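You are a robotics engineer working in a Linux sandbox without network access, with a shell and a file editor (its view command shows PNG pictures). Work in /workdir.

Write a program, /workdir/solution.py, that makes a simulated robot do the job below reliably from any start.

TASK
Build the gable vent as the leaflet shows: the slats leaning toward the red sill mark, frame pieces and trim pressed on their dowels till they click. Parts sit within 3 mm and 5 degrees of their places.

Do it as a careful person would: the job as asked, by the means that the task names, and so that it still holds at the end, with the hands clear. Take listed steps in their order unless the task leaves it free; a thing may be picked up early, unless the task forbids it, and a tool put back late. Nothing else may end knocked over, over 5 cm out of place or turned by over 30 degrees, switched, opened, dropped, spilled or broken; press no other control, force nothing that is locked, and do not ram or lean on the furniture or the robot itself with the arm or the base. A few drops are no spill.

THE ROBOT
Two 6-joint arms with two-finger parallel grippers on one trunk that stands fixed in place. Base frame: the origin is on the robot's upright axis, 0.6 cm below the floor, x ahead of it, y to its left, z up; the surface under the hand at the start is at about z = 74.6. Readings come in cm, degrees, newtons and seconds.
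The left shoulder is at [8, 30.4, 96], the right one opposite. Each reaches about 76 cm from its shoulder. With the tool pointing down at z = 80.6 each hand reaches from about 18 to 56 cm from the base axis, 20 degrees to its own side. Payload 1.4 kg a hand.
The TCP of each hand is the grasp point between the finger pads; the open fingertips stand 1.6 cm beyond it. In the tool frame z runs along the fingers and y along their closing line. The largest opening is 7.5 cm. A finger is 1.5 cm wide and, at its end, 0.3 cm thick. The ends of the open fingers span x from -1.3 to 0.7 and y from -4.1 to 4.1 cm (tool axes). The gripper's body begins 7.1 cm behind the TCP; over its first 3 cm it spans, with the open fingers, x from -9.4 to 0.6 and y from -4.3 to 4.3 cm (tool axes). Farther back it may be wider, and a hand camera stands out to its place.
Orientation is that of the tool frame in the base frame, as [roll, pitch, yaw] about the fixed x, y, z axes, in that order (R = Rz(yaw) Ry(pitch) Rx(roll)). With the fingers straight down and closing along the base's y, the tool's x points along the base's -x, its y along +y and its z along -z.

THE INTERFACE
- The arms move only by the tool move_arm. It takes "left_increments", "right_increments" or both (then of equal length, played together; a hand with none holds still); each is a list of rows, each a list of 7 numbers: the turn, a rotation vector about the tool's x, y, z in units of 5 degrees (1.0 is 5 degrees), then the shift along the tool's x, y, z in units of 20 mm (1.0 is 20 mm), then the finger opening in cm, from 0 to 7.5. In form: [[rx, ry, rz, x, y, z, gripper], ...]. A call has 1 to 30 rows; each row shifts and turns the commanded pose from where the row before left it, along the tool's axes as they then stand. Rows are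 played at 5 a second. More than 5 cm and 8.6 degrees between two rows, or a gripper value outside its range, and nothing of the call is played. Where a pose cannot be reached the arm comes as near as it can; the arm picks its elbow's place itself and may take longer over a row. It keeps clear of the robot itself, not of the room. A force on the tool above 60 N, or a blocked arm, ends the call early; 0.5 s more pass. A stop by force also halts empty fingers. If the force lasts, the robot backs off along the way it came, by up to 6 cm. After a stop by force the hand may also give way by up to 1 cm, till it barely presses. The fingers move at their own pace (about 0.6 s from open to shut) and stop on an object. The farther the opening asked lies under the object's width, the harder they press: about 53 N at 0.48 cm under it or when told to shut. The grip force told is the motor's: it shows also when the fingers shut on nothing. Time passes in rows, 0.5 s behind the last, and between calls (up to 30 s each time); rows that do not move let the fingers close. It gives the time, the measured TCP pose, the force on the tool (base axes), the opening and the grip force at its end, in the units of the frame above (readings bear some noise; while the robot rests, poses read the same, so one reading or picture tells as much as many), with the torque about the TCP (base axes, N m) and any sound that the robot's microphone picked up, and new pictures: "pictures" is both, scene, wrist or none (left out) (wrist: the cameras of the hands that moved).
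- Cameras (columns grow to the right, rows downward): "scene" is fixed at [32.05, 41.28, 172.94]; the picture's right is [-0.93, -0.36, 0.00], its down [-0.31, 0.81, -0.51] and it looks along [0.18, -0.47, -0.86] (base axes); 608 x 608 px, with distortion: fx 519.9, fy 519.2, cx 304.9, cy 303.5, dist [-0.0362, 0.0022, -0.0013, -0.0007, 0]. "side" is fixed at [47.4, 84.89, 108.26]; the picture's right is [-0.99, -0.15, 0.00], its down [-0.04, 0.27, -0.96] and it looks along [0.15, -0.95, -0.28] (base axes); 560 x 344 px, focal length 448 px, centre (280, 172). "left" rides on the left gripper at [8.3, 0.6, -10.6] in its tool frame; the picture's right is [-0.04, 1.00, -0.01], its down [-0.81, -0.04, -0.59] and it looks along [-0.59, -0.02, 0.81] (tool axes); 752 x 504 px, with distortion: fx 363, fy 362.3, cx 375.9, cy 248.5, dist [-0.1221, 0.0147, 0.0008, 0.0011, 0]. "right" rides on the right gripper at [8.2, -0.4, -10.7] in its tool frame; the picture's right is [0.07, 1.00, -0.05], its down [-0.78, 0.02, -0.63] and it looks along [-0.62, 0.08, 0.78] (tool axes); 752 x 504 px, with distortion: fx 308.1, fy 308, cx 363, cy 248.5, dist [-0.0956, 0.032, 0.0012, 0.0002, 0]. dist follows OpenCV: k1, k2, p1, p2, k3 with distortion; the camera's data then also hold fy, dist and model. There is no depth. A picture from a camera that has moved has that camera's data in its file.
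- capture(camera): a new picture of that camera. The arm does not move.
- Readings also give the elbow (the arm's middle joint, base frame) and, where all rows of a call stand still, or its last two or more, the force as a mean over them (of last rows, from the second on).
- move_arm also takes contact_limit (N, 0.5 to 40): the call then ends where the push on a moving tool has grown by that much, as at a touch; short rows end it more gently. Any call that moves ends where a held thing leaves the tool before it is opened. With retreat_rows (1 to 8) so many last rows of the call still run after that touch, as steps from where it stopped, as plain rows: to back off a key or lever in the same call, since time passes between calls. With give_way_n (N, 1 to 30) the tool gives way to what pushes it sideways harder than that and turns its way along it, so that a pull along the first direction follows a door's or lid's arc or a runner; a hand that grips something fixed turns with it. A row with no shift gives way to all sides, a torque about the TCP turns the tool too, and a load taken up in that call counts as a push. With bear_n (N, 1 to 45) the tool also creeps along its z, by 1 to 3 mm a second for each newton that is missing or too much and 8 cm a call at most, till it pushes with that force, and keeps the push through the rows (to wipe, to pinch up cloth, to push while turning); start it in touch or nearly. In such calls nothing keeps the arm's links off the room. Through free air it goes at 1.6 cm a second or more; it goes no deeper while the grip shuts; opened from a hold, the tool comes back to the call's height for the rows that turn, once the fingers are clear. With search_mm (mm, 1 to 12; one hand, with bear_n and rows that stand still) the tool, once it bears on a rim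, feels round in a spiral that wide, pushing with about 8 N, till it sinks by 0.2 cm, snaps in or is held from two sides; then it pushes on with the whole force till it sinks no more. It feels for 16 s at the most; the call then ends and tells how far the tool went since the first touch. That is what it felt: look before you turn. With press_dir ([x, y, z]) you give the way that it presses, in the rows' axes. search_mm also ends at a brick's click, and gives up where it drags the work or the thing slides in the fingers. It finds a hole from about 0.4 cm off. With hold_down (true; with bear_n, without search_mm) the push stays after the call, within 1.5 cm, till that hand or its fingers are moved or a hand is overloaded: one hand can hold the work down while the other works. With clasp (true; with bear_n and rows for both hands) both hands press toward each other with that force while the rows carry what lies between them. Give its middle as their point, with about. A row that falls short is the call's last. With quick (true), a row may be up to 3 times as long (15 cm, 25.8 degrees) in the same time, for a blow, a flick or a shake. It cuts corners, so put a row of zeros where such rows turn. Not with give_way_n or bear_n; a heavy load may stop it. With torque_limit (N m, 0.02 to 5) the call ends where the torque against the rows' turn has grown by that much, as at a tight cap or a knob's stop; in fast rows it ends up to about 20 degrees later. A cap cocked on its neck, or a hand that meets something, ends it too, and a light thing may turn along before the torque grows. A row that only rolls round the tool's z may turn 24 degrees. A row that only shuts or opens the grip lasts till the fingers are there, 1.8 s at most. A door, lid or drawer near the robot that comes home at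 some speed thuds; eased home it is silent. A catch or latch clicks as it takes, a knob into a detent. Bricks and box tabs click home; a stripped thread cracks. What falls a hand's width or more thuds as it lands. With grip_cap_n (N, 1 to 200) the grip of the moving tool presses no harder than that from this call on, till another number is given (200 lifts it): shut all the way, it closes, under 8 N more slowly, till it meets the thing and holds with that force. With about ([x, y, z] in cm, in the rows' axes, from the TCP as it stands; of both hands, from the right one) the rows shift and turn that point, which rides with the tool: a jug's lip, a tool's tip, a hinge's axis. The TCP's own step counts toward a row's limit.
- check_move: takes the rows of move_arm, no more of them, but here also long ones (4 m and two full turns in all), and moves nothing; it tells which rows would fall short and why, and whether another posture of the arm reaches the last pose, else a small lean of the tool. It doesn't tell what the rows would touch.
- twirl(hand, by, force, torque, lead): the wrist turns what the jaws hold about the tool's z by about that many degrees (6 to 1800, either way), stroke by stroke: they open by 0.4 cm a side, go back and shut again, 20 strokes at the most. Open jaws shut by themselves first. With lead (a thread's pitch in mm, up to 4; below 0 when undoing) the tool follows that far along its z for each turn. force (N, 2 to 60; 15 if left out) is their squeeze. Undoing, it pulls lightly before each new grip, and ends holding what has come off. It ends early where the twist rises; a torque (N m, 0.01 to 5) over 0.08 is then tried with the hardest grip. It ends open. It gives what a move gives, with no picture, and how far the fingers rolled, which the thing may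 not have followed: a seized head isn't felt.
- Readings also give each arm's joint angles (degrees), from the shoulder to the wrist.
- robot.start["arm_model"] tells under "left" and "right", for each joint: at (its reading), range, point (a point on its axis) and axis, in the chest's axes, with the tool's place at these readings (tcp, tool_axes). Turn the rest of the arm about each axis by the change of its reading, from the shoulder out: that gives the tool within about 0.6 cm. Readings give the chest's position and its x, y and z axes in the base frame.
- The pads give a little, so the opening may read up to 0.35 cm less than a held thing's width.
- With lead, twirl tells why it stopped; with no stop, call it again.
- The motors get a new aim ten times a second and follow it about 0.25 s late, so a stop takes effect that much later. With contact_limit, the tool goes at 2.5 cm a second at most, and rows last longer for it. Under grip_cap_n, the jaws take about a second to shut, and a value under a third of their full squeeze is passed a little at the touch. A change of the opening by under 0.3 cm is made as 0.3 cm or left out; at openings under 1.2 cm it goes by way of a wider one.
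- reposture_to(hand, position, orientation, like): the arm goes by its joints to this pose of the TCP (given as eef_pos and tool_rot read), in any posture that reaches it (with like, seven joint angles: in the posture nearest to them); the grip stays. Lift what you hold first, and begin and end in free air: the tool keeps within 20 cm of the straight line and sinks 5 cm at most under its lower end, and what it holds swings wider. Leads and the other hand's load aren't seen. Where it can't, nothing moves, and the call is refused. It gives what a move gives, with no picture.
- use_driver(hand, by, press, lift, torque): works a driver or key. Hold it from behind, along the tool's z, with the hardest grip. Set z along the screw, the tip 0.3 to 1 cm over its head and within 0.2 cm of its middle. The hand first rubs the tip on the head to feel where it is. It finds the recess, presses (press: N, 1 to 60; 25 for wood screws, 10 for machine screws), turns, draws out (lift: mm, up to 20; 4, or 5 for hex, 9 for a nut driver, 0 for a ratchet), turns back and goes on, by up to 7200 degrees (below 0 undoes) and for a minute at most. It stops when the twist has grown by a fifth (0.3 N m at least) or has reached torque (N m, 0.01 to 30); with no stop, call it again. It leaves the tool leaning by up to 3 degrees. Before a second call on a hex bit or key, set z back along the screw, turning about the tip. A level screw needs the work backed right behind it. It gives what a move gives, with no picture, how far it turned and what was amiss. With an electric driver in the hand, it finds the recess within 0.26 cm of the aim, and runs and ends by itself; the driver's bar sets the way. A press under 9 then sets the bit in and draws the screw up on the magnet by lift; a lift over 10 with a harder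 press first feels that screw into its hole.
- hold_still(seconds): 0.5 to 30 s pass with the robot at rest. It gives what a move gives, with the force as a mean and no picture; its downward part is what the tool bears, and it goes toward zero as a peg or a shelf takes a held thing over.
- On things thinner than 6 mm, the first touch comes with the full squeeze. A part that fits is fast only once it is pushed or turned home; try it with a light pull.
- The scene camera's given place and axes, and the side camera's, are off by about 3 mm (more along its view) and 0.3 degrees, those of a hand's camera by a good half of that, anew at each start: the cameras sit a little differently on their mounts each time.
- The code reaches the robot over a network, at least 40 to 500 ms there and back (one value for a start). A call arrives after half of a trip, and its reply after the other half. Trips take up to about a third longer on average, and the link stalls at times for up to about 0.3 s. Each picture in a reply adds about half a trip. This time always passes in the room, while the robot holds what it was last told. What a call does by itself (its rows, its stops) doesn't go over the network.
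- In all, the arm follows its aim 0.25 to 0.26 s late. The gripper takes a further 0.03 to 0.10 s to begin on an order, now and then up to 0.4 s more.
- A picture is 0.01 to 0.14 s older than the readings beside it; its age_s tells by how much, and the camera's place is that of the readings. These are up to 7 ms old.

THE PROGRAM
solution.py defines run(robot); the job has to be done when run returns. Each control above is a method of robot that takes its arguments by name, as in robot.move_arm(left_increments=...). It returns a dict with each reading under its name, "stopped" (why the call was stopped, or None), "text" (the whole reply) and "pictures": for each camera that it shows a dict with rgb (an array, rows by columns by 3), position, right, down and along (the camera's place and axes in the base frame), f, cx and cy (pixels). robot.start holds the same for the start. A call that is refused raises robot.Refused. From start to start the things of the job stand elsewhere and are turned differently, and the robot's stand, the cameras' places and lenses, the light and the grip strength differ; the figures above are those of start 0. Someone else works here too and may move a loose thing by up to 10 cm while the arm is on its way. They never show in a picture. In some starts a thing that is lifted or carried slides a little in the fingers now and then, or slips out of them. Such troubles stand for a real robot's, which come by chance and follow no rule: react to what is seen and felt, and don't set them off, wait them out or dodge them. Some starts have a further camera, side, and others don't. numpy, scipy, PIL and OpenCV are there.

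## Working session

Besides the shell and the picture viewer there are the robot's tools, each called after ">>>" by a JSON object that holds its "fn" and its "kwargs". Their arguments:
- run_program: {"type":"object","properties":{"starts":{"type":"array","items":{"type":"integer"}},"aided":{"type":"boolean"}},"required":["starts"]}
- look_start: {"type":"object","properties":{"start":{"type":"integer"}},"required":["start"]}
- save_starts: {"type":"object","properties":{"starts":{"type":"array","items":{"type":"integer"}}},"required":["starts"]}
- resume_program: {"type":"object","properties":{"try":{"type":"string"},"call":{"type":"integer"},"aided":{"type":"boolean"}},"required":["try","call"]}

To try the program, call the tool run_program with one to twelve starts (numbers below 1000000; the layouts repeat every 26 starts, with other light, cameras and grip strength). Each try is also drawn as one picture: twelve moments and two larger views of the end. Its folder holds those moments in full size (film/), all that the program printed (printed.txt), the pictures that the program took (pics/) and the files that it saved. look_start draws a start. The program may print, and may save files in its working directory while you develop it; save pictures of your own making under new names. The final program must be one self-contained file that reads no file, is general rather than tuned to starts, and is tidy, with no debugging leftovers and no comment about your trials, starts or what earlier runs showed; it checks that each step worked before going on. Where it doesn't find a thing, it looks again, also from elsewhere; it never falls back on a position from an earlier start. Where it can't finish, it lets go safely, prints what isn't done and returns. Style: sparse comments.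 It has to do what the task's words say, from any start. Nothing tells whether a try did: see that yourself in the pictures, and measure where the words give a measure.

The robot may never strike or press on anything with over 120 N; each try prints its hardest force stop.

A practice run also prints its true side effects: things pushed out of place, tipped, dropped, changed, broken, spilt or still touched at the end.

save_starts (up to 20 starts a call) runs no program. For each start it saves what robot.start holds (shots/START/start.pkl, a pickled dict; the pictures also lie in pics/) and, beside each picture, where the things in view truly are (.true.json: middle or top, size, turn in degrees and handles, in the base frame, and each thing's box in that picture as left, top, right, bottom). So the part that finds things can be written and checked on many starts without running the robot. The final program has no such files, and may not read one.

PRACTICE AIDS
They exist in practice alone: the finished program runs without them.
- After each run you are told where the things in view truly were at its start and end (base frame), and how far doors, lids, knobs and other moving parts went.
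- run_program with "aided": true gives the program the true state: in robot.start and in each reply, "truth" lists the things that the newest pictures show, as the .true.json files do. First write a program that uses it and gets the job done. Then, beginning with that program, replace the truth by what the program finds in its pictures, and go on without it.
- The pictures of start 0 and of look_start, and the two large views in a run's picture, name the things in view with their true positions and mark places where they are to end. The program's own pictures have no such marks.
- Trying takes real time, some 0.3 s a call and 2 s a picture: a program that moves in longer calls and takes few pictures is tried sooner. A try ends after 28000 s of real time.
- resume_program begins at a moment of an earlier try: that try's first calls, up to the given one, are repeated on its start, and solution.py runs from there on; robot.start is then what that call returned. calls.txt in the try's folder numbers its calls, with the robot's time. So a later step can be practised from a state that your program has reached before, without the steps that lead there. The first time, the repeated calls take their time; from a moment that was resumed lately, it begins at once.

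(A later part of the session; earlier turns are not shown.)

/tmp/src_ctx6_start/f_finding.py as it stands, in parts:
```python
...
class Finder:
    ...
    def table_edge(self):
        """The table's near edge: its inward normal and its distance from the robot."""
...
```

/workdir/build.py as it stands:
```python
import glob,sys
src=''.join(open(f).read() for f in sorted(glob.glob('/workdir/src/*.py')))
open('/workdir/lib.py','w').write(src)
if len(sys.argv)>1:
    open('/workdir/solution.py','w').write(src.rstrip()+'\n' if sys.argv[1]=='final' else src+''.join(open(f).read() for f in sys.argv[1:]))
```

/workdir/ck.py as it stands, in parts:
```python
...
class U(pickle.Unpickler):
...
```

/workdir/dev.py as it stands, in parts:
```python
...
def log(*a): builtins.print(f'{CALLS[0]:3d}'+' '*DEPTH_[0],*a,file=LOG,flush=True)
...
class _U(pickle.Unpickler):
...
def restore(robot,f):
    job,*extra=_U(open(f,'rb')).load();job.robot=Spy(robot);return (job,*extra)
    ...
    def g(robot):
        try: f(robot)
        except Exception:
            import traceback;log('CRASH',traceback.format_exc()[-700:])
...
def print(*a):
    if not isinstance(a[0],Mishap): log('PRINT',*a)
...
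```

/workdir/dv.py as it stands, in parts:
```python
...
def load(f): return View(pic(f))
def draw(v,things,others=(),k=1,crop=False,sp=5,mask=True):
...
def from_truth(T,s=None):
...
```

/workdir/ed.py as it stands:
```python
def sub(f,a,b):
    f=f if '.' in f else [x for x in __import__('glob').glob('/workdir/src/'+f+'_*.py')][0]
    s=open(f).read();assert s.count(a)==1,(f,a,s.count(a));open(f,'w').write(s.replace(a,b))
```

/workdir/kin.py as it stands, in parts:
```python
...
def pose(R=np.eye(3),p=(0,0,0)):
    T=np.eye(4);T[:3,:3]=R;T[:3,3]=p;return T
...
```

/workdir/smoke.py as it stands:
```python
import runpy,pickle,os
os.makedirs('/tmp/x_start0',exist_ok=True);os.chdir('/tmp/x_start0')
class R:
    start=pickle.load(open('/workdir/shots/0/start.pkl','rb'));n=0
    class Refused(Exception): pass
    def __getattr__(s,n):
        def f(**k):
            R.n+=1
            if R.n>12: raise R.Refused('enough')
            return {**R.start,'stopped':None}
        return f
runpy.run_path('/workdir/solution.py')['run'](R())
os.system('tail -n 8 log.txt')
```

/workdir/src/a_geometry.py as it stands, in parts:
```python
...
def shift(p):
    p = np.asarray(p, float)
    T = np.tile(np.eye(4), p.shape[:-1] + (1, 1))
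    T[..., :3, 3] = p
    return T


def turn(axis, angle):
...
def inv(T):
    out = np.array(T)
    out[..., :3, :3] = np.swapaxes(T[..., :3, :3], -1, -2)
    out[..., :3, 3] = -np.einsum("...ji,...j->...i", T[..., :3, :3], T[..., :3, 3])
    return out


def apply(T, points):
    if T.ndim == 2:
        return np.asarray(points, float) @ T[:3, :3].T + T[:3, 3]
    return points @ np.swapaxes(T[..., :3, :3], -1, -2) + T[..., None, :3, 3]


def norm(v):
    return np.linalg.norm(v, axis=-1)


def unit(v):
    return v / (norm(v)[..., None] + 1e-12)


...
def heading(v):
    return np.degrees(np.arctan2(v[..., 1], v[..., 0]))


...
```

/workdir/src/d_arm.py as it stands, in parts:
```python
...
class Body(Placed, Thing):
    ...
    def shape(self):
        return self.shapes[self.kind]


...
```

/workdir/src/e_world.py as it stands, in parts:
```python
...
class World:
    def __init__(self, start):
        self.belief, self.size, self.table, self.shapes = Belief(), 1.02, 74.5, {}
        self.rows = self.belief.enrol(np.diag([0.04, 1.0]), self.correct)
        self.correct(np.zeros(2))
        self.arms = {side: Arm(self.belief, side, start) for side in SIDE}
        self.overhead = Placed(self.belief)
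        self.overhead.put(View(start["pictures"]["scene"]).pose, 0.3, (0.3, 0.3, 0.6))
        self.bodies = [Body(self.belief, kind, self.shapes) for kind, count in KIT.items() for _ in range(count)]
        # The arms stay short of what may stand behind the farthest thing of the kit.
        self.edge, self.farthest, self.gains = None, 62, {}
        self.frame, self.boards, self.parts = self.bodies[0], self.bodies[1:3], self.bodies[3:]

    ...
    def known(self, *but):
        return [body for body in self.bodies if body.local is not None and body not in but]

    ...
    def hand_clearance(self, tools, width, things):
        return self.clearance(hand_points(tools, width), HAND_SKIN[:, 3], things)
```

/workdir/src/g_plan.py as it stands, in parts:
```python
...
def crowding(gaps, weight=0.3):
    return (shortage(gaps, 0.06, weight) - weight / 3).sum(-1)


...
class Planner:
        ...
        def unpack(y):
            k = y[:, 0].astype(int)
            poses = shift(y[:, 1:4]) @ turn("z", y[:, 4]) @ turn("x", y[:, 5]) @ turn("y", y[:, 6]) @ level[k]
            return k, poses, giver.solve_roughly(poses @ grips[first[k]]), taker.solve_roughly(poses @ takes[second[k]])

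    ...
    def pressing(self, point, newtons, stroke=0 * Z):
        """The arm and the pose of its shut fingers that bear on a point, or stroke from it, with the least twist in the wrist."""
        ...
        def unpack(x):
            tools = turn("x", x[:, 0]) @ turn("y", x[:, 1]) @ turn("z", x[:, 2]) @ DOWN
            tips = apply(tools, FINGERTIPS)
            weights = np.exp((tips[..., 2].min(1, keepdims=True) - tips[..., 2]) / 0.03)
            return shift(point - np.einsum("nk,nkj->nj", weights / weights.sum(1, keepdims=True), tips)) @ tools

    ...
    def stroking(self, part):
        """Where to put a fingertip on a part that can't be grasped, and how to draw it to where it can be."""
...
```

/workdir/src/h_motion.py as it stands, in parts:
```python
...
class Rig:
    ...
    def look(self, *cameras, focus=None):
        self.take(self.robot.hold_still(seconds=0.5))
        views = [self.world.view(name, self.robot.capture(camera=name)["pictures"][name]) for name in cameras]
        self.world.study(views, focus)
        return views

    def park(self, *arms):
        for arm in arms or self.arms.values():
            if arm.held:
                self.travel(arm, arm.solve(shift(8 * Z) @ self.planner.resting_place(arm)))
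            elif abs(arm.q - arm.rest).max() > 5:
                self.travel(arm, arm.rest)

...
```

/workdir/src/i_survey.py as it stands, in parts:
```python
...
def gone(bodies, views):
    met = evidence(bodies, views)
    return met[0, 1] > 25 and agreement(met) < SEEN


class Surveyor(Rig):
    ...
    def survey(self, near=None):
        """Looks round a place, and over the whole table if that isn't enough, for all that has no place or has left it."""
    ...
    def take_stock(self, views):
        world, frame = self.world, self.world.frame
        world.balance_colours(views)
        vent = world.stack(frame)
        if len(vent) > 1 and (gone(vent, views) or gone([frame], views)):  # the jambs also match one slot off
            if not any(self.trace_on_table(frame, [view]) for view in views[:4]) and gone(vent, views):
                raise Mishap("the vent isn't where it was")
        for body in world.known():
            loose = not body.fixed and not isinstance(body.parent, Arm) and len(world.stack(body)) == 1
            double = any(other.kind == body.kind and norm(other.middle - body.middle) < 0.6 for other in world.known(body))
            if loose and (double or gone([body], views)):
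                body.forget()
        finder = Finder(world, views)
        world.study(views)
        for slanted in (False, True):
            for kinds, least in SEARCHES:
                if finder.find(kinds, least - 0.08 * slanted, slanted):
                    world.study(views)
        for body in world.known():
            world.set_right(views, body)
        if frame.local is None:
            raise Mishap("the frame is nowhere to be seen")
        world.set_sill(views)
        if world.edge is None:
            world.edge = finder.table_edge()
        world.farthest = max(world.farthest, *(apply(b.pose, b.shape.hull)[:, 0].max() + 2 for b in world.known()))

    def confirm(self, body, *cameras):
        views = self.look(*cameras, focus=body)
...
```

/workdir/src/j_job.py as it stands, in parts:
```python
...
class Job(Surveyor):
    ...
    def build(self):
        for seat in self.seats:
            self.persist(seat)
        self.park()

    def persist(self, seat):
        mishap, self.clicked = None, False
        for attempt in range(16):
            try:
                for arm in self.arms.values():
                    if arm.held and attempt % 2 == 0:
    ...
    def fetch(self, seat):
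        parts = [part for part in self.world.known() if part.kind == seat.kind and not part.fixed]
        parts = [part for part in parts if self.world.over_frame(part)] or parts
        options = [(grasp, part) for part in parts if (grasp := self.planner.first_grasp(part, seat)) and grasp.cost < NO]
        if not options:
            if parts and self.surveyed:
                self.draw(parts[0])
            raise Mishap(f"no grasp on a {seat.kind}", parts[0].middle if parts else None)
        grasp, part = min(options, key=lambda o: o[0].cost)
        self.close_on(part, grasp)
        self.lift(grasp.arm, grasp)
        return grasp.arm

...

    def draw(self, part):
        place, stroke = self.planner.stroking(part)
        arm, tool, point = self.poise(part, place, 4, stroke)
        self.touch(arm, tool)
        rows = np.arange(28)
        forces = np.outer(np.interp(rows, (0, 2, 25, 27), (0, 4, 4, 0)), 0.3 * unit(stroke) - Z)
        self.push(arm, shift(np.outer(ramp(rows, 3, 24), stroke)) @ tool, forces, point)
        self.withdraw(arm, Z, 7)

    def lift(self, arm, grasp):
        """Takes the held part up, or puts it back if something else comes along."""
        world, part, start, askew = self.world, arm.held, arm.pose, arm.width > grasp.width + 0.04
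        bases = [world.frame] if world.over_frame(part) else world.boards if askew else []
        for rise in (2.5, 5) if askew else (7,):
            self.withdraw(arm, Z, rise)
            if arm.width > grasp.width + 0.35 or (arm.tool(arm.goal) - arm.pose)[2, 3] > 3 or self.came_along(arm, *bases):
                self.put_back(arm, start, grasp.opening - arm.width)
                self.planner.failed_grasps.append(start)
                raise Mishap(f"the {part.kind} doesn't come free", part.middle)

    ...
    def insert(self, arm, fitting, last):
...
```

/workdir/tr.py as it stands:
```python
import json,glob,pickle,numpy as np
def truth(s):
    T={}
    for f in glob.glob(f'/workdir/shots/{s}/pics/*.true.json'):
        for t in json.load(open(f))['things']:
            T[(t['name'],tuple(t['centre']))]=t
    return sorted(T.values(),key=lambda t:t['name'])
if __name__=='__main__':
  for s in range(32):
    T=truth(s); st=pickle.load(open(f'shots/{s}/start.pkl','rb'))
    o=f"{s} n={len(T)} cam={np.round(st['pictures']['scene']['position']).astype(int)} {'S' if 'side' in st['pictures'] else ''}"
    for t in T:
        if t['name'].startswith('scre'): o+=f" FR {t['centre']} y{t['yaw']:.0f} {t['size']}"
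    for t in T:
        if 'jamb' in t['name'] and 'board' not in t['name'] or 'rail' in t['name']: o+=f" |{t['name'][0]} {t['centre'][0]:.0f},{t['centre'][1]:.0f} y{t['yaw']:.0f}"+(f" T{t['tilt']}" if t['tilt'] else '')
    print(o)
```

```bash
cd /workdir && cat dev.py hook.py | cut -c1-200; cat ck.py; sed -n 1,45p dv.py | cut -c1-160; cat t_r2.py
```

```text
import pickle,time,os
np.set_printoptions(precision=2,suppress=True,linewidth=200)
REC=open('rec.pkl','wb');LOG=open('log.txt','w');DEPTH_=[0];CALLS=[0];T0=time.time()
import builtins
def log(*a): builtins.print(f'{CALLS[0]:3d}'+' '*DEPTH_[0],*a,file=LOG,flush=True)
def brief(a):
    if isinstance(a,Arm): return a.side[0].upper()
    if isinstance(a,Body): return f'{a.kind}@{np.round(a.middle).astype(int) if a.local is not None else None}'
    if isinstance(a,Seat): return '>'+a.name
    if isinstance(a,Grasp): return f'G({a.arm.side[0]} c{a.cost:.1f} {a.x.round(1)})'
    if isinstance(a,(float,np.floating)): return f'{a:.2f}'
    if isinstance(a,(bool,np.bool_,str)): return str(a)
    if isinstance(a,tuple): return ' '.join(map(brief,a))
    return ''
def trace(cls,*names):
    for n in names:
        if not hasattr(cls,n): continue
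        def w(self,*a,_f=getattr(cls,n),_n=n,**k):
            if cls is not Planner: log(_n,brief(a))
            DEPTH_[0]+=1;t=time.process_time()
            try: r=_f(self,*a,**k)
            except Mishap as e:
                if not hasattr(e,'told'): log('MISHAP',e);e.told=1
                raise
            finally: DEPTH_[0]-=1
            if cls is Planner: log(_n,brief(a),'->',brief(r),f'{time.process_time()-t:.1f}s')
            return r
        setattr(cls,n,w)
_gi=Grasp.__init__
def gi(self,arm,handle,x,cost): _gi(self,arm,handle,x,cost);self.x=x
Grasp.__init__=gi
def overlay(v,things):
    im=v.rgb[...,::-1].copy();cv2.drawContours(im,cv2.findContours(v.blocked,1,1)[0],-1,(120,0,0),1)
    for t in things:
        col={'left jamb':(255,0,0),'right jamb':(0,0,255),'rail':(255,0,255),'slat':(0,255,0),'frame':(255,255,0),'board':(0,255,255)}.get(t.kind,(255,100,0))
        for p in v.project(outline(v,t,[o for o in things if o is not t],6)[0]): cv2.circle(im,tuple(np.rint(p*16).astype(int).tolist()),9,col,-1,cv2.LINE_AA,4)
    return im
_st=World.study;os.makedirs('ov',exist_ok=True)
def st(self,views,focus=None):
    l0=focus and focus.local;_st(self,views,focus)
    for v in views:
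        n=v.arm.side[0] if v.arm else 's'
        log('see',n,' '.join(f'{b.kind[:2].upper() if b is focus else b.kind[:2]}{q*100:.0f}/{c:.0f}' for b,(q,c) in ((b,(agreement(m),m[0,1])) for b,m in v.met.items()) if c>100 or q<.45 and c>30 or 
        cv2.imwrite(f'ov/{CALLS[0]:03d}{n}.jpg',overlay(v,[b.at(b.pose) for b in self.known()]))
World.study=st
Body.grade=0
class Spy:
    def __init__(s,robot): s.r=robot;s.start=robot.start;s.Refused=robot.Refused;s.truth=robot.start.get('truth');s.keys=set(robot.start)|{'left_mean force','right_mean force'}
    def __getattr__(s,n):
        if n[0]=='_': raise AttributeError(n)
        def f(**k):
            r=getattr(s.r,n)(**k);CALLS[0]+=1
            pickle.dump((CALLS[0],n,k,{a:b for a,b in r.items() if a!='pictures'}),REC);REC.flush()
            if n=='capture': s.truth=r.get('truth')
            for key in r:
                if key not in s.keys and key not in('taken','stops so far') and 'allow a turn' not in key or key=='stopped' and r[key]: log('!!',key,':',str(r[key])[:200])
            return r
        return f
trace(Planner,'frame_grasp')
trace(Job,*[n for n in vars(Job) if n[0]!='_' and n not in('withdraw','slide','feed','poise','touch','let_go','check','occupant','persist','build','secure','insert','oversee')])
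trace(Surveyor,'survey','take_stock')
def report(w):
    import sys;sys.path.insert(0,'/workdir');import dv,tr
    T,sz=dv.from_truth(tr.truth(int(os.getcwd().split('start')[-1])%26));o='';ft=[x for x in T if x.kind=='frame'][0];off=w.frame.middle-ft.middle
    for b in w.bodies:
        if b.local is None: o+=f' [{b.kind} NONE]';continue
        x=min((x for x in T if x.kind==b.kind),key=lambda x:norm(x.middle-b.middle),default=b)
        d=norm(x.middle+off-b.middle);a=min(apart(b.pose@f,x.pose)[1] for f in b.shape.flips)
        o+=f' {b.kind[:2]}{b.grade*100:.0f}'+(f'({d:.1f},{a:.0f}/{getattr(x,"tilt",0):.0f})' if d>.7 or abs(a-getattr(x,"tilt",0))>4 else '')
    return f'sz{w.size-sz:+.3f} off{off} edge{w.edge}'+o
def true_of(job,kind,near):
    N={'screened back frame':'frame','cedar slat':'slat','frame rail':'rail'}
    T=[t for t in job.robot.truth or [] if N.get(t['name'],t['name'])==kind]
    t=min(T,key=lambda t:norm(np.array(t['centre'])-near),default=None)
    return t and (t['centre'],t['yaw'],t['tilt'])
def checkpoint(job,name):
    r,job.robot=job.robot,None;pickle.dump(job,open(f'ck_{CALLS[0]}.pkl','wb'));job.robot=r;log('CHECKPOINT',name)
class _P(pickle.Pickler):
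    def persistent_id(s,o):
        if isinstance(o,type) and globals().get(o.__name__) is o and o.__module__==Job.__module__: return o.__name__
class _U(pickle.Unpickler):
    def persistent_load(s,n): return globals()[n]
def checkpoint(job,name,*extra):
    r,job.robot=job.robot,None;_P(open(f'ck_{CALLS[0]}.pkl','wb')).dump((job,*extra));job.robot=r;log('CHECKPOINT',name)
def restore(robot,f):
    job,*extra=_U(open(f,'rb')).load();job.robot=Spy(robot);return (job,*extra)
_se=Rig.settle
def se(self,*a,**k):
    c=CALLS[0];e=_se(self,*a,**k);log(f'settle {e:.2f}/{a[2]} in {CALLS[0]-c}');return e
Rig.settle=se
_he=Fitting.heights
def he(self):
    import sys;log('offs' if sys._getframe(1).f_code.co_name=='insert' else 'felt',*self.offsets());return _he(self)
Fitting.heights=he
def guarded(f):
    def g(robot):
        try: f(robot)
        except Exception:
            import traceback;log('CRASH',traceback.format_exc()[-700:])
    return g
_fi=Job.persist
def fi(self,*a):
    if self.world.edge is not None: checkpoint(self,a[0].name)
    _fi(self,*a)
    if a: log('truth',true_of(self,a[0].kind,a[0].part.middle),true_of(self,'frame',0))
Job.persist=fi
_bf=Job.bring_frame
def bf(self):
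    if not hasattr(self,'rep'): self.rep=1;log(report(self.world));checkpoint(self,'surveyed')
    _bf(self);f=self.world.frame;log('FRAME',f'{f.middle[0]:.0f},{f.middle[1]:.0f},{heading(f.pose[:2,0]):.0f}')
Job.bring_frame=bf
_sg=Planner.seating
def sg(self,*a):
    import sys;r=_sg(self,*a)
    if sys._getframe(1).f_code.co_name=='get_ready' or r[0]>NO: log(f'seating {r[0]:.1f} rel {r[2]}')
    return r
Planner.seating=sg
_tr=World.trace
def tr_(self,v,b,*a):
    l=b.local;r=_tr(self,v,b,*a);log('TRACE',r,between(np.eye(4),inv(l)@b.local));return r
World.trace=tr_
_fd=Finder.find
def fd(self,*a):
    k=self.world.known();r=_fd(self,*a)
    if self.world.edge is not None:
        for b in self.world.known(*k): log('found',brief(b),f'{b.grade:.2f}',b.pose[2,:3])
    return r
Finder.find=fd
def print(*a):
    if not isinstance(a[0],Mishap): log('PRINT',*a)
_run=run
@guarded
def run(robot):
    _run(Spy(robot));import resource;log(f'END {time.time()-T0:.0f}s {time.process_time():.0f}cpu MB',resource.getrusage(0).ru_maxrss//1024)
_gt=Rig.go_through
def gt(self,arm,stops):
    _f=self.follow;n=[0]
    def f(a,p):
        _f(a,p);n[0]+=1;d=a.q+a.lag+a.weight(a.q)-a.aim
        if abs(d).max()>1.6: log('adrift',n[0],d,a.q.round())
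    self.follow=f
    try: _gt(self,arm,stops)
    finally: del self.follow
Rig.go_through=gt
import zlib,io
os.makedirs('st',exist_ok=True);_IN=[0]
def dumper(cls,n):
    f=getattr(cls,n)
    def w(self,*a,**k):
        if not _IN[0]:
            for arm in self.arms.values(): arm.lens.rgb=arm.lens.light=arm.lens.slopes=None
            r,p,self.robot,self.reply=self.robot,self.reply,None,None;b=io.BytesIO();_P(b).dump((self,n,a));self.robot,self.reply=r,p
            open(f'st/{CALLS[0]:04d}.z','wb').write(zlib.compress(b.getvalue(),1))
        _IN[0]+=1
        try: return f(self,*a,**k)
        finally: _IN[0]-=1
    setattr(cls,n,w)
dumper(Job,'check');dumper(Surveyor,'confirm')
from dv import *
import lib,sys
class U(pickle.Unpickler):
    def persistent_load(s,n): return getattr(lib,n)
def ck(run,s,n=None):
    fs=sorted(glob.glob(f'runs/{run}_start{s}/ck_*.pkl'),key=lambda f:(f[:9],-int(f.split('ck_')[1][:-4])))
    return U(open(f'runs/{run}_start{s}/ck_{n}.pkl' if n else fs[-1],'rb')).load()[0]
import os;os.environ['OPENBLAS_NUM_THREADS']='1'
import json,pickle,glob,time
from lib import *
from scipy.optimize import least_squares
from mont import mont
np.set_printoptions(precision=2,suppress=True,linewidth=170)
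def pic(f):
    c=json.load(open(f+'.json'));c['rgb']=cv2.imread(f+'.png')[...,::-1].copy();return c
def load(f): return View(pic(f))
def draw(v,things,others=(),k=1,crop=False,sp=5,mask=True):
    im=v.rgb[...,::-1].copy()
    if mask: im[v.blocked>0]=im[v.blocked>0]//2+np.uint8([70,0,0])
    im=cv2.resize(im,None,fx=k,fy=k,interpolation=cv2.INTER_CUBIC);al=[]
    for i,t in enumerate(things):
        uv=(v.project(outline(v,t,[o for o in (*things,*others) if o is not t],sp/k)[0])+.5)*k-.5;al+=list(uv)
        col={'left jamb':(255,0,0),'right jamb':(0,0,255),'rail':(255,0,255),'slat':(0,255,0),'frame':(255,255,0),'board':(0,255,255),'sign':(0,255,255)}.get(t.
        for p in uv: cv2.circle(im,tuple(np.rint(p*16).astype(int)),12,col,-1,cv2.LINE_AA,4)
    if crop and al:
        a=np.maximum(np.min(al,0)-20,0).astype(int);b=(np.max(al,0)+20).astype(int);im=im[a[1]:b[1],a[0]:b[0]]
    return im
NAMES={'screened back frame':'frame','cedar slat':'slat','frame rail':'rail','slat board':'board','jamb board':'board'}
def from_truth(T,s=None):
    if s is None: s=[t for t in T if t['name'][:3]=='scr'][0]['size'][1]/28
    S={k:v.scaled(s) for k,v in SHAPES.items()};out=[]
    for t in T:
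        k=NAMES.get(t['name'],t['name'])
        if k not in S: continue
        P=shift(t['centre'])@turn('z',t['yaw']+(90 if k in('rail','slat','short trim') else 0))
        if t['tilt']<45:
            if k in('frame','rail','left jamb','right jamb'): P=P@shift((0,0,-.51*s))
            if k=='board': P=P@shift((0,0,-1.95*s))@turn('z',180*(P[0,1]<0))
        th=Thing(k,S[k],P);th.tilt=t['tilt'];out.append(th)
    return out,s
def rec(d):
    f=open(d+'/rec.pkl','rb');out=[]
    while 1:
        try: out.append(pickle.load(f))
        except Exception: return out
@guarded
def run(robot):
    f,n=open('/workdir/resume.txt').read().split()
    job,=restore(robot,f);job.planner=Planner(job.world)
    for seat in [s for s in job.seats if not s.part][:int(n)]: job.persist(seat)
    job.park();log('END')
```

```bash
cd /workdir && cat src/h_motion.py; grep -n "class Body" -A42 src/*.py | cut -d- -f3- | cut -c1-170
```

```text
# ---------------------------------------------------------------- moving and looking


class Mishap(Exception):
    """A step didn't go as planned; `place` is where to look."""

    def __init__(self, what, place=None):
        super().__init__(what)
        self.place = place


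class Halt(Mishap):
    """The robot ended a move early."""


class Rig:
    def __init__(self, robot):
        self.robot, self.world = robot, World(robot.start)
        self.planner, self.arms = Planner(self.world), self.world.arms
        self.reply, self.clicked = robot.start, False

    def take(self, reply):
        self.reply = reply
        self.clicked |= any(sound in str(reply.get("heard")) for sound in ("snap", "click"))
        for side, arm in self.arms.items():
            arm.q, arm.width = inverse(side, read_pose(reply, side)), reply[side + "_width"]
            arm.visit(arm.q)

    def play(self, arm, aims, rest=1, **options):
        """Sends the arm's aim through these postures, one row each unless a step is too long for that."""
        aims = [arm.aim, *(np.clip(aim, JOINT_LOW, JOINT_HIGH) for aim in aims)]
        aims = np.vstack([arm.aim, *(joint_steps(arm.side, a, b, 4.8, 8.4) for a, b in zip(aims, aims[1:])),
                          *[aims[-1]] * rest])
        poses = forward(arm.side, aims)
        steps = between(np.eye(4), inv(poses[:-1]) @ poses[1:]) / (5, 5, 5, 2, 2, 2)
        rows = np.c_[steps.round(7), np.full(len(steps), arm.opening)].tolist()
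        for k in range(0, len(rows), 30):
            self.take(self.robot.move_arm(**{arm.side + "_increments": rows[k:k + 30]}, **options))
            arm.aim = aims[:k + 31][-1]
            trouble = self.reply["stopped"] or next((v for k, v in self.reply.items() if "out of reach" in k), None)
            if trouble:
                arm.aim, arm.goal, arm.droop = arm.q, arm.q, np.zeros(6)
            for hand in self.arms.values():
                if hand.held and hand.width < hand.clasp / 2:
                    part, hand.held = hand.held, None
                    part.forget()
                    raise Mishap(f"the {part.kind} slipped out of the fingers", hand.pose[:3, 3])
            if trouble:
                raise Halt(f"the {arm.side} arm was stopped: {trouble}", arm.pose[:3, 3])

    def follow(self, arm, path):
        """Moves through free air, and learns from where the joints come to rest."""
        arm.unsettle(False)
        self.play(arm, arm.lead(np.array(path), arm.q))
        arm.droop = np.clip(arm.droop + 0.6 * np.clip(path[-1] - arm.q, -2, 2), -2.5, 2.5)

    def push(self, arm, tools, forces, point):
        """Goes through poses while exerting these forces at a point, which is given in tool axes."""
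        path = arm.solve(np.array(tools))
        gives = [arm.give(q, force, apply(forward(arm.side, q), point)) for q, force in zip(path + arm.errors[0], forces)]
        arm.unsettle(True)
        self.play(arm, arm.lead(path, arm.goal) + gives)

    def travel(self, arm, goal):
        width = arm.width if arm.held else max(arm.width, arm.opening)
        stops, safe = self.planner.route(arm, goal, width)
        other = self.world.other(arm)
        if not safe and not other.held and abs(other.q - other.rest).max() > 5:
            self.go_through(other, self.planner.route(other, other.rest, other.width)[0])
            stops, safe = self.planner.route(arm, goal, width)
        if not safe:
            raise Mishap(f"no free way for the {arm.side} arm")
        self.go_through(arm, stops)

    def go_through(self, arm, stops):
        path = []
        for a, b in zip([arm.q, *stops], stops):
            if abs(b - a).max() > 0.3 or b is stops[-1]:
                near = b + (a - b) * min(0.5, 2.5 / (abs(b - a).max() + 1e-9))
                path += [*joint_steps(arm.side, a, near, 3.2, 7), (near + b) / 2, b]
        self.follow(arm, path)
        aim = arm.q + arm.lag + arm.weight(arm.q)
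        if abs(aim - arm.aim).max() > 2.2:  # the robot has changed its commanded pose, as it does after falling short
            arm.aim, arm.goal, arm.droop = aim, arm.q, np.zeros(6)
            self.follow(arm, path[-1:])

    def glide(self, arm, tool, cm=1.0):
        path = arm.solve(line(arm.pose, tool, cm, 4))
        if slack(path).min() < min(-1, slack(arm.q) - 1):
            raise Mishap(f"out of the {arm.side} arm's reach")
        self.follow(arm, path)

    def settle(self, arm, tool, tolerance, points=((0, 0, TIP),), loose=np.zeros(3), tries=6):
        """Corrects till the points, in tool axes, are where they should be; along `loose` it matters less."""
        droop = arm.droop
        for k in range(tries + 1):
            off = apply(arm.pose, points) - apply(tool, points)
            error = norm(off - 0.6 * np.outer(off @ loose, loose)).max()
            blocked = k >= min(3, tries) and norm(off).max() > 0.45
            if blocked or k == tries > 3 and error > 2 * tolerance:
                arm.droop = droop
            if blocked or error < tolerance or k == tries:
                return error
            self.glide(arm, tool)

    def grip(self, arm, opening, **options):
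        arm.opening = float(np.clip(opening, 0, WIDEST))
        try:
            self.play(arm, [], 2, **options)
        except Halt:
            self.play(arm, [], 2, **options)

    def look(self, *cameras, focus=None):
        self.take(self.robot.hold_still(seconds=0.5))
        views = [self.world.view(name, self.robot.capture(camera=name)["pictures"][name]) for name in cameras]
        self.world.study(views, focus)
        return views

    def park(self, *arms):
        for arm in arms or self.arms.values():
            if arm.held:
                self.travel(arm, arm.solve(shift(8 * Z) @ self.planner.resting_place(arm)))
            elif abs(arm.q - arm.rest).max() > 5:
                self.travel(arm, arm.rest)

    def watch(self, arm, points, normals, headroom, seen=0, postures=()):
        q, better = self.planner.viewpoint(arm, points, normals, headroom, seen, postures)
        stops, safe = ([], False) if q is None else self.planner.route(arm, q, WIDEST)
        if not safe:
            return seen
        arm.opening = WIDEST
        with contextlib.suppress(Halt):
            self.go_through(arm, stops)
        return better


src/d_arm.py:72:class Body(Placed, Thing):
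    def __init__(self, belief, kind, shapes):
        super().__init__(belief)
        self.kind, self.shapes, self.fixed, self.right_way_up = kind, shapes, False, 0.0

    @property
    def shape(self):
        return self.shapes[self.kind]


# ---------------------------------------------------------------- one arm

# A finger's sections: tool z, tool x of its back edge, thickness.
FINGER = np.array([(1.6, -0.5, 0.3), (-0.6, -2.6, 0.7), (-1.8, -3.8, 1.1), (-3.2, -5.2, 1.8), (-4.5, -7.0, 2.6),
                   (-5.3, -9.4, 2.9), (-7.1, -9.4, 2.9)])
FINGER_FRONT, TIP, WIDEST = 0.68, 1.6, 7.5
FINGERTIPS = grid((FINGER[0, 1], FINGER_FRONT), (-FINGER[0, 2], FINGER[0, 2]), [TIP])
PALM = grid((-9.4, FINGER_FRONT), (-5, 5), (-9.2, -6.4))
# Balls round the gripper's motor, the camera and its boom: tool x, y, z and radius.
HAND_BALLS = np.array([(-4.4, 0, -11, 3.6), (-4.4, 0, -14, 3.6), (-4.4, 0, -17, 4.0), (8.8, 0, -11.6, 1.5),
                       (6.5, 0, -11.6, 0.9), (4.5, 0, -11.6, 0.9), (2.5, 0, -11.6, 0.9), (0.5, 0, -11.6, 0.9)])
LIMBS = [(1, grid([0], [0], (20, 26.4))), (2, grid((2, 7, 12, 17, 21, 24.5), [0], [6])),
         (3, np.array([(0, 0, -5), (5, 0, -7.4)]))]
LIMB_RADIUS = 4.5
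# A joint trails its aim by up to FRICTION; that lag builds up by STICKING times the joint's own motion.
FRICTION = np.array([0.26, 0.74, 0.37, 0.43, 0.46, 0.32])
STICKING = np.array([1.2, 4.5, 2.6, 1.8, 2.3, 1.6])
STIFFNESS = np.array([1.3, 1.3, 1.3, 0.26, 0.2, 0.2])
WANDER = np.array([0.13, 0.09, 0.11, 0.18, 0.18, 0.18])


def read_pose(reply, side):
    T = shift(reply[side + "_eef_pos"])
    T[:3, :3] = Rotation.from_euler("xyz", reply[side + "_tool_rot"], degrees=True).as_matrix()
    return T


def hand_hulls(width):
    hulls = [PALM]
    for k, pair in itertools.product((-1, 1), zip(FINGER, FINGER[1:])):
        hulls.append(np.vstack([grid((back, FINGER_FRONT), (k * width / 2, k * (width / 2 + thick)), [z])
                                for z, back, thick in pair]))
    return hulls
```

```bash
cd /workdir && cat > bh.py <<'E'
# believed board poses at the first and the last checkpoint against truth
from ck import *
from tr import truth
n=0
for d in sorted(glob.glob('runs/03[6-8]_*')+glob.glob('runs/04[0-6]_*')):
    fs=sorted(glob.glob(d+'/ck_*.pkl'),key=lambda f:int(f.split('ck_')[1][:-4]))
    if len(fs)<10: continue
    s=int(d.split('start')[1]);T=[t for t in from_truth(truth(s%26))[0] if t.kind=='board'];o=''
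    try: W=[U(open(f,'rb')).load()[0].world for f in (fs[0],fs[-1])]
    except Exception as e: print(d,'ERR',e);continue
    n+=1
    for tag,w in zip(('first','last'),W):
        for b in w.boards:
            if b.local is None: o+=f' {tag}:none';continue
            t=min(T,key=lambda t:norm(t.middle-b.middle));e=norm((t.middle-b.middle)[:2]);a=(heading(b.pose[:2,0])-heading(t.pose[:2,0])+180)%360-180
            if e>1.3 or abs(a)>3: o+=f' {tag}:{e:.1f},{a:.0f}'
    if o: print(d[5:],s%26,o)
print(n)
E
timeout 550 python3 bh.py
```

```text
036_start74 22  last:1.6,3
040_start171 15  first:65.6,1 last:66.4,-3
041_start197 15  first:65.6,1 last:65.6,1
58
```

```bash
cd /workdir && cat > /tmp/e.py <<'E'
import sys; sys.path.insert(0,'/workdir')
from ed import sub
sub('e','self.edge, self.farthest, self.gains = None, 62, {}','self.edge, self.farthest, self.gains, self.homes = None, 62, {}, {}')
sub('i','''            world.edge = finder.table_edge()
''','''            world.edge = finder.table_edge()
        for board in world.known(frame, *world.parts):
            world.homes.setdefault(board, board.middle)
''')
sub('j','''            self.persist(seat)
        self.park()
''','''            self.persist(seat)
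        for board in 3 * self.world.boards:
            try:
                self.restore(board)
            except Mishap as mishap:
                print("A board may be out of place:", mishap)
        self.park()
''')
sub('j','self.draw(parts[0])','self.draw(parts[0], *self.planner.stroking(parts[0]), 4)')
sub('j','''    def draw(self, part):
        place, stroke = self.planner.stroking(part)
''','''    def draw(self, part, place, stroke, newtons):
''')
sub('j','(0, 4, 4, 0)), 0.3 * unit(stroke) - Z)','(0, 1, 1, 0)), 1.2 * unit(stroke) - newtons * Z)')
sub('j','''    def lift(self, arm, grasp):''','''    def restore(self, board):
        """Pushes a board back by its edge if it has been dragged along with a part."""
        if board.local is None or gone([board], self.look("scene")):
            self.survey(self.world.homes.get(board))
        if board.local is not None:
            way = min(apply(inv(board.pose), list(self.world.homes.values())), key=norm)
            if 2.5 < norm(way) < 25:
                side = max((X, -X, Y, -Y), key=way.dot)
                self.draw(board, -side * (board.shape.half + 1) - 0.15 * Z, board.pose[:3, :3] @ side * min(way @ side + 1, 9), 0)
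                self.survey(board.middle)

    def lift(self, arm, grasp):''')
E
python3 - < /tmp/e.py; cat > t_b.py <<'E'
_rs=Job.restore
def rs(self,board):
    w=self.world
    if not hasattr(self,'faked'):
        self.faked=1;g=np.random.default_rng(int(os.getcwd().split('start')[-1]))
        for b in w.homes: w.homes[b]=w.homes[b]+4*turn('z',g.uniform(-110,110))[:3,0]
    f=lambda:board.local is not None and min((h-board.middle for h in w.homes.values()),key=norm)[:2]
    a=f()
    try: _rs(self,board)
    finally: log('BOARD',a,'->',f(),board.local is not None and [(t['centre'],t['yaw']) for t in self.robot.truth or [] if 'board' in t['name'] and norm(t['centre']-board.middle)<20])
Job.restore=rs
E
cat > t_b0.py <<'E'
def _p(self,seat):
    if self.world.edge is None: self.survey()
Job.persist=_p
E
python3 build.py dev.py hook.py t_b.py t_b0.py && python3 smoke.py; awk 'length>130' src/*.py | wc -l
```

```text
 10  adrift 2 [  42.75  -21.4    14.43   55.86   22.34 -113.81] [ 12.   7.  11. -18.   1. -12.]
 12  see l fr62/101 
 12 PRINT Stopping: enough
 12 give_up 
 12  PRINT enough
 12  PRINT enough
 12 PRINT Not done: left jamb, right jamb, head rail, sill rail, slat 5, slat 4, slat 3, slat 2, slat 1, left trim, right trim, head trim, sill trim
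 12 END 1s 1cpu MB 149
0
```

>>> {"fn": "run_program", "kwargs": {"starts": [547,554,564], "aided": true}}

```text
start 547: the program ran to its end; ended at 142 s after 64 calls; force stops 0; side effects: none; picture: runs/050_start547/film.png
truly, at the start (base frame, cm): screened back frame middle [56.8, 0.7, 75.0], turned -88.0 degrees; cedar slat middle [38.3, -25.8, 77.4], turned 82.0 degrees; cedar slat middle [41.7, -27.2, 77.4], turned 82.0 degrees; cedar slat middle [45.3, -27.7, 77.4], turned 82.0 degrees; cedar slat middle [48.9, -28.3, 77.4], turned 82.0 degrees; cedar slat middle [51.2, -28.5, 77.4], turned 82.0 degrees; left jamb middle [43.3, 27.5, 77.7], turned 96.0 degrees; right jamb middle [41.7, 19.3, 77.7], turned 107.0 degrees; frame rail middle [57.5, -30.7, 77.7], turned 93.0 degrees; frame rail middle [67.0, -26.5, 75.8], turned 37.0 degrees; long trim middle [48.8, 42.8, 75.6], turned -74.0 degrees; long trim middle [45.0, 34.5, 75.6], turned 99.0 degrees; short trim middle [40.4, -42.6, 75.6], turned -157.0 degrees; short trim middle [67.8, -38.3, 75.2], turned 72.0 degrees; jamb board middle [46.6, 32.3, 76.3], turned -73.0 degrees; slat board middle [50.5, -33.2, 76.3], turned -98.0 degrees
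truly, at the end (base frame, cm): screened back frame middle [56.8, 0.7, 75.0], turned -88.0 degrees; cedar slat middle [38.3, -25.8, 77.4], turned 82.0 degrees; cedar slat middle [41.7, -27.2, 77.4], turned 82.0 degrees; cedar slat middle [45.3, -27.7, 77.4], turned 82.0 degrees; cedar slat middle [48.9, -28.3, 77.4], turned 82.0 degrees; cedar slat middle [51.2, -28.5, 77.4], turned 82.0 degrees; left jamb middle [43.3, 27.5, 77.7], turned 96.0 degrees; right jamb middle [41.7, 19.3, 77.7], turned 107.0 degrees; frame rail middle [57.5, -30.7, 77.7], turned 93.0 degrees; frame rail middle [67.0, -26.5, 75.8], turned 37.0 degrees; long trim middle [48.8, 42.8, 75.6], turned -74.0 degrees; long trim middle [45.0, 34.5, 75.6], turned 99.0 degrees; short trim middle [40.4, -42.6, 75.6], turned -157.0 degrees; short trim middle [67.8, -38.3, 75.2], turned 72.0 degrees; jamb board middle [46.6, 32.3, 76.3], turned -73.0 degrees; slat board middle [50.5, -33.2, 76.3], turned -98.0 degrees

start 554: the program ran to its end; ended at 127 s after 52 calls; force stops 0; side effects: none; picture: runs/050_start554/film.png
truly, at the start (base frame, cm): screened back frame middle [58.8, -9.8, 75.8], turned -97.0 degrees; cedar slat middle [28.3, -33.1, 78.2], turned 90.0 degrees; cedar slat middle [32.1, -33.1, 78.2], turned 90.0 degrees; cedar slat middle [35.9, -33.2, 78.2], turned 90.0 degrees; cedar slat middle [39.6, -33.2, 78.2], turned 90.0 degrees; cedar slat middle [43.4, -33.2, 78.2], turned 90.0 degrees; left jamb middle [48.7, 15.3, 78.6], turned -82.0 degrees; right jamb middle [48.4, 23.0, 78.6], turned -85.0 degrees; frame rail middle [59.3, -33.4, 77.7], turned 90.0 degrees; frame rail middle [51.2, -32.6, 76.6], turned 59.0 degrees; long trim middle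 [48.6, 36.0, 76.4], turned 93.0 degrees; long trim middle [48.2, 29.4, 76.4], turned -86.0 degrees; short trim middle [35.2, -51.2, 76.4], turned 29.0 degrees; short trim middle [46.3, -48.3, 76.4], turned -96.0 degrees; jamb board middle [49.7, 25.3, 77.2], turned -87.0 degrees; slat board middle [42.0, -38.0, 77.2], turned -90.0 degrees
truly, at the end (base frame, cm): screened back frame middle [58.8, -9.8, 75.8], turned -97.0 degrees; cedar slat middle [28.3, -33.1, 78.2], turned 90.0 degrees; cedar slat middle [32.1, -33.1, 78.2], turned 90.0 degrees; cedar slat middle [35.9, -33.2, 78.2], turned 90.0 degrees; cedar slat middle [39.6, -33.2, 78.2], turned 90.0 degrees; cedar slat middle [43.4, -33.2, 78.2], turned 90.0 degrees; left jamb middle [48.7, 15.3, 78.6], turned -82.0 degrees; right jamb middle [48.4, 23.0, 78.6], turned -85.0 degrees; frame rail middle [59.3, -33.4, 77.7], turned 90.0 degrees; frame rail middle [51.2, -32.6, 76.6], turned 59.0 degrees; long trim middle [48.6, 36.0, 76.4], turned 93.0 degrees; long trim middle [48.2, 29.4, 76.4], turned -86.0 degrees; short trim middle [35.2, -51.2, 76.4], turned 29.0 degrees; short trim middle [46.3, -48.3, 76.4], turned -96.0 degrees; slat board middle [42.0, -38.0, 77.2], turned -90.0 degrees

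start 564: the program ran to its end; ended at 126 s after 52 calls; force stops 0; side effects: none; picture: runs/050_start564/film.png
truly, at the start (base frame, cm): screened back frame middle [53.1, 2.8, 75.6], turned -98.0 degrees; cedar slat middle [34.5, -24.4, 78.0], turned 94.0 degrees; cedar slat middle [38.2, -24.2, 78.0], turned 94.0 degrees; cedar slat middle [42.0, -23.9, 78.0], turned 94.0 degrees; cedar slat middle [45.8, -23.7, 78.0], turned 94.0 degrees; cedar slat middle [49.6, -23.4, 78.0], turned 94.0 degrees; left jamb middle [43.6, 24.8, 78.4], turned 90.0 degrees; right jamb middle [44.4, 29.1, 78.4], turned 87.0 degrees; frame rail middle [54.5, -25.1, 78.4], turned 83.0 degrees; frame rail middle [61.0, -23.1, 78.4], turned 92.0 degrees; long trim middle [46.1, 44.6, 76.1], turned 83.0 degrees; long trim middle [44.7, 36.6, 76.1], turned 85.0 degrees; short trim middle [47.7, -40.0, 76.1], turned -2.0 degrees; short trim middle [60.3, -39.0, 76.1], turned 78.0 degrees; slat board middle [48.5, -28.3, 76.9], turned -86.0 degrees; jamb board middle [45.4, 33.9, 76.9], turned -97.0 degrees
truly, at the end (base frame, cm): screened back frame middle [53.1, 2.8, 75.6], turned -98.0 degrees; cedar slat middle [34.5, -24.4, 78.0], turned 94.0 degrees; cedar slat middle [38.2, -24.2, 78.0], turned 94.0 degrees; cedar slat middle [42.0, -23.9, 78.0], turned 94.0 degrees; cedar slat middle [45.8, -23.7, 78.0], turned 94.0 degrees; cedar slat middle [49.6, -23.4, 78.0], turned 94.0 degrees; left jamb middle [43.6, 24.8, 78.4], turned 90.0 degrees; right jamb middle [44.4, 29.1, 78.4], turned 87.0 degrees; frame rail middle [54.5, -25.1, 78.4], turned 83.0 degrees; frame rail middle [61.0, -23.1, 78.4], turned 92.0 degrees; long trim middle [46.1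, 44.6, 76.1], turned 83.0 degrees; long trim middle [44.7, 36.6, 76.1], turned 85.0 degrees; short trim middle [47.7, -40.0, 76.1], turned -2.0 degrees; short trim middle [60.3, -39.0, 76.1], turned 78.0 degrees; jamb board middle [45.4, 33.9, 76.9], turned -97.0 degrees; slat board middle [48.5, -28.3, 76.9], turned -86.0 degrees
```

```bash
cd /workdir && for s in 547 554; do grep -v " see " runs/050_start$s/log.txt | cut -c1-170 | head -16; done
```

```text
  0 survey 
 52  take_stock 
 52 restore board@[46 32 74]
 54  draw board@[46 32 74]   
 54   MISHAP no way to press the board
 54 BOARD [-0.86 -3.91] -> [-0.86 -3.91] [([46.6, 32.3, 76.3], -73.0)]
 54 PRINT A board may be out of place: no way to press the board
 54 restore board@[ 51 -33  74]
 56  draw board@[ 51 -33  74]   
 56   MISHAP no way to press the board
 56 BOARD [3.64 1.66] -> [3.64 1.66] [([50.5, -33.2, 76.3], -98.0)]
 56 PRINT A board may be out of place: no way to press the board
 56 restore board@[46 32 74]
 58  draw board@[46 32 74]   
 58   MISHAP no way to press the board
 58 BOARD [-0.86 -3.91] -> [-0.86 -3.91] [([46.6, 32.3, 76.3], -73.0)]
  0 survey 
 40  take_stock 
 40 restore board@[ 42 -38  75]
 42  draw board@[ 42 -38  75]   
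 42   MISHAP no way to press the board
 42 BOARD [-1.23  3.81] -> [-1.23  3.81] [([42.0, -38.0, 77.2], -90.0)]
 42 PRINT A board may be out of place: no way to press the board
 42 restore board@[50 25 75]
 44  draw board@[50 25 75]   
 44   MISHAP no way to press the board
 44 BOARD [ 3.85 -1.08] -> [ 3.85 -1.08] []
 44 PRINT A board may be out of place: no way to press the board
 44 restore board@[ 42 -38  75]
 46  draw board@[ 42 -38  75]   
 46   MISHAP no way to press the board
 46 BOARD [-1.23  3.81] -> [-1.23  3.81] [([42.0, -38.0, 77.2], -90.0)]
```

```bash
cd /workdir && grep -n "pressing(" src/*.py | cut -c1-140; cat > /tmp/e.py <<'E'
import sys; sys.path.insert(0,'/workdir')
from ed import sub
sub('g','''    def pressing(self, point, newtons, stroke=0 * Z):
        """The arm and the pose of its shut fingers that bear on a point, or stroke from it, with the least twist in the wrist."""
        world, options = self.world, []
''','''    def pressing(self, part, place, newtons, stroke):
        """The arm and the pose of its shut fingers that bear on a part, or slide it along, with the least twist in the wrist."""
        world, point, options = self.world, apply(part.pose, place), []
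''')
sub('g','''                return sum(crowding(world.hand_clearance(shift(s + 0.5 * Z) @ unpack(x), 0, world.known())) for s in steps)
''','''                return sum(crowding(world.hand_clearance(shift(step + 0.5 * Z) @ unpack(x), 0,
                                                         world.known(part) if step.any() else world.known())) for step in steps)
''')
sub('g','self.pressing(apply(part.pose, place), 4, stroke)','self.pressing(part, place, 4, stroke)')
sub('j','self.planner.pressing(apply(part.pose, place), newtons, stroke)','self.planner.pressing(part, place, newtons, stroke)')
E
python3 - < /tmp/e.py; python3 build.py dev.py hook.py t_b.py t_b0.py && python3 smoke.py | tail -1
```

```text
src/g_plan.py:283:    def pressing(self, point, newtons, stroke=0 * Z):
src/g_plan.py:330:            pressing = self.pressing(apply(part.pose, place), 4, stroke)[0]
src/j_job.py:201:        cost, arm, tool = self.planner.pressing(apply(part.pose, place), newtons, stroke)
 12 END 1s 1cpu MB 149
```

>>> {"fn": "run_program", "kwargs": {"starts": [547,554], "aided": true}}

```text
start 547: the program ran to its end; ended at 142 s after 64 calls; force stops 0; side effects: none; picture: runs/051_start547/film.png
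truly, at the start (base frame, cm): screened back frame middle [56.8, 0.7, 75.0], turned -88.0 degrees; cedar slat middle [38.3, -25.8, 77.4], turned 82.0 degrees; cedar slat middle [41.7, -27.2, 77.4], turned 82.0 degrees; cedar slat middle [45.3, -27.7, 77.4], turned 82.0 degrees; cedar slat middle [48.9, -28.3, 77.4], turned 82.0 degrees; cedar slat middle [51.2, -28.5, 77.4], turned 82.0 degrees; left jamb middle [43.3, 27.5, 77.7], turned 96.0 degrees; right jamb middle [41.7, 19.3, 77.7], turned 107.0 degrees; frame rail middle [57.5, -30.7, 77.7], turned 93.0 degrees; frame rail middle [67.0, -26.5, 75.8], turned 37.0 degrees; long trim middle [48.8, 42.8, 75.6], turned -74.0 degrees; long trim middle [45.0, 34.5, 75.6], turned 99.0 degrees; short trim middle [40.4, -42.6, 75.6], turned -157.0 degrees; short trim middle [67.8, -38.3, 75.2], turned 72.0 degrees; jamb board middle [46.6, 32.3, 76.3], turned -73.0 degrees; slat board middle [50.5, -33.2, 76.3], turned -98.0 degrees
truly, at the end (base frame, cm): screened back frame middle [56.8, 0.7, 75.0], turned -88.0 degrees; cedar slat middle [38.3, -25.8, 77.4], turned 82.0 degrees; cedar slat middle [41.7, -27.2, 77.4], turned 82.0 degrees; cedar slat middle [45.3, -27.7, 77.4], turned 82.0 degrees; cedar slat middle [48.9, -28.3, 77.4], turned 82.0 degrees; cedar slat middle [51.2, -28.5, 77.4], turned 82.0 degrees; left jamb middle [43.3, 27.5, 77.7], turned 96.0 degrees; right jamb middle [41.7, 19.3, 77.7], turned 107.0 degrees; frame rail middle [57.5, -30.7, 77.7], turned 93.0 degrees; frame rail middle [67.0, -26.5, 75.8], turned 37.0 degrees; long trim middle [48.8, 42.8, 75.6], turned -74.0 degrees; long trim middle [45.0, 34.5, 75.6], turned 99.0 degrees; short trim middle [40.4, -42.6, 75.6],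 turned -157.0 degrees; short trim middle [67.8, -38.3, 75.2], turned 72.0 degrees; jamb board middle [46.6, 32.3, 76.3], turned -73.0 degrees; slat board middle [50.5, -33.2, 76.3], turned -98.0 degrees

start 554: the program ran to its end; ended at 283 s after 127 calls; force stops 0; side effects: none; picture: runs/051_start554/film.png
truly, at the start (base frame, cm): screened back frame middle [58.8, -9.8, 75.8], turned -97.0 degrees; cedar slat middle [28.3, -33.1, 78.2], turned 90.0 degrees; cedar slat middle [32.1, -33.1, 78.2], turned 90.0 degrees; cedar slat middle [35.9, -33.2, 78.2], turned 90.0 degrees; cedar slat middle [39.6, -33.2, 78.2], turned 90.0 degrees; cedar slat middle [43.4, -33.2, 78.2], turned 90.0 degrees; left jamb middle [48.7, 15.3, 78.6], turned -82.0 degrees; right jamb middle [48.4, 23.0, 78.6], turned -85.0 degrees; frame rail middle [59.3, -33.4, 77.7], turned 90.0 degrees; frame rail middle [51.2, -32.6, 76.6], turned 59.0 degrees; long trim middle [48.6, 36.0, 76.4], turned 93.0 degrees; long trim middle [48.2, 29.4, 76.4], turned -86.0 degrees; short trim middle [35.2, -51.2, 76.4], turned 29.0 degrees; short trim middle [46.3, -48.3, 76.4], turned -96.0 degrees; jamb board middle [49.7, 25.3, 77.2], turned -87.0 degrees; slat board middle [42.0, -38.0, 77.2], turned -90.0 degrees
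truly, at the end (base frame, cm): screened back frame middle [58.8, -9.8, 75.8], turned -97.0 degrees; cedar slat middle [28.3, -33.1, 78.2], turned 90.0 degrees; cedar slat middle [32.1, -33.1, 78.2], turned 90.0 degrees; cedar slat middle [35.9, -33.2, 78.2], turned 90.0 degrees; cedar slat middle [39.6, -33.2, 78.2], turned 90.0 degrees; cedar slat middle [43.4, -33.2, 78.2], turned 90.0 degrees; left jamb middle [48.7, 15.3, 78.6], turned -82.0 degrees; right jamb middle [48.4, 23.0, 78.6], turned -85.0 degrees; frame rail middle [59.3, -33.4, 77.7], turned 90.0 degrees; frame rail middle [51.2, -32.6, 76.6], turned 59.0 degrees; long trim middle [48.6, 35.9, 76.4], turned 93.0 degrees; long trim middle [48.3, 29.3, 76.4], turned -86.0 degrees; short trim middle [35.2, -51.2, 76.4], turned 29.0 degrees; short trim middle [46.3, -48.3, 76.4], turned -96.0 degrees; slat board middle [42.0, -38.0, 77.2], turned -90.0 degrees
```

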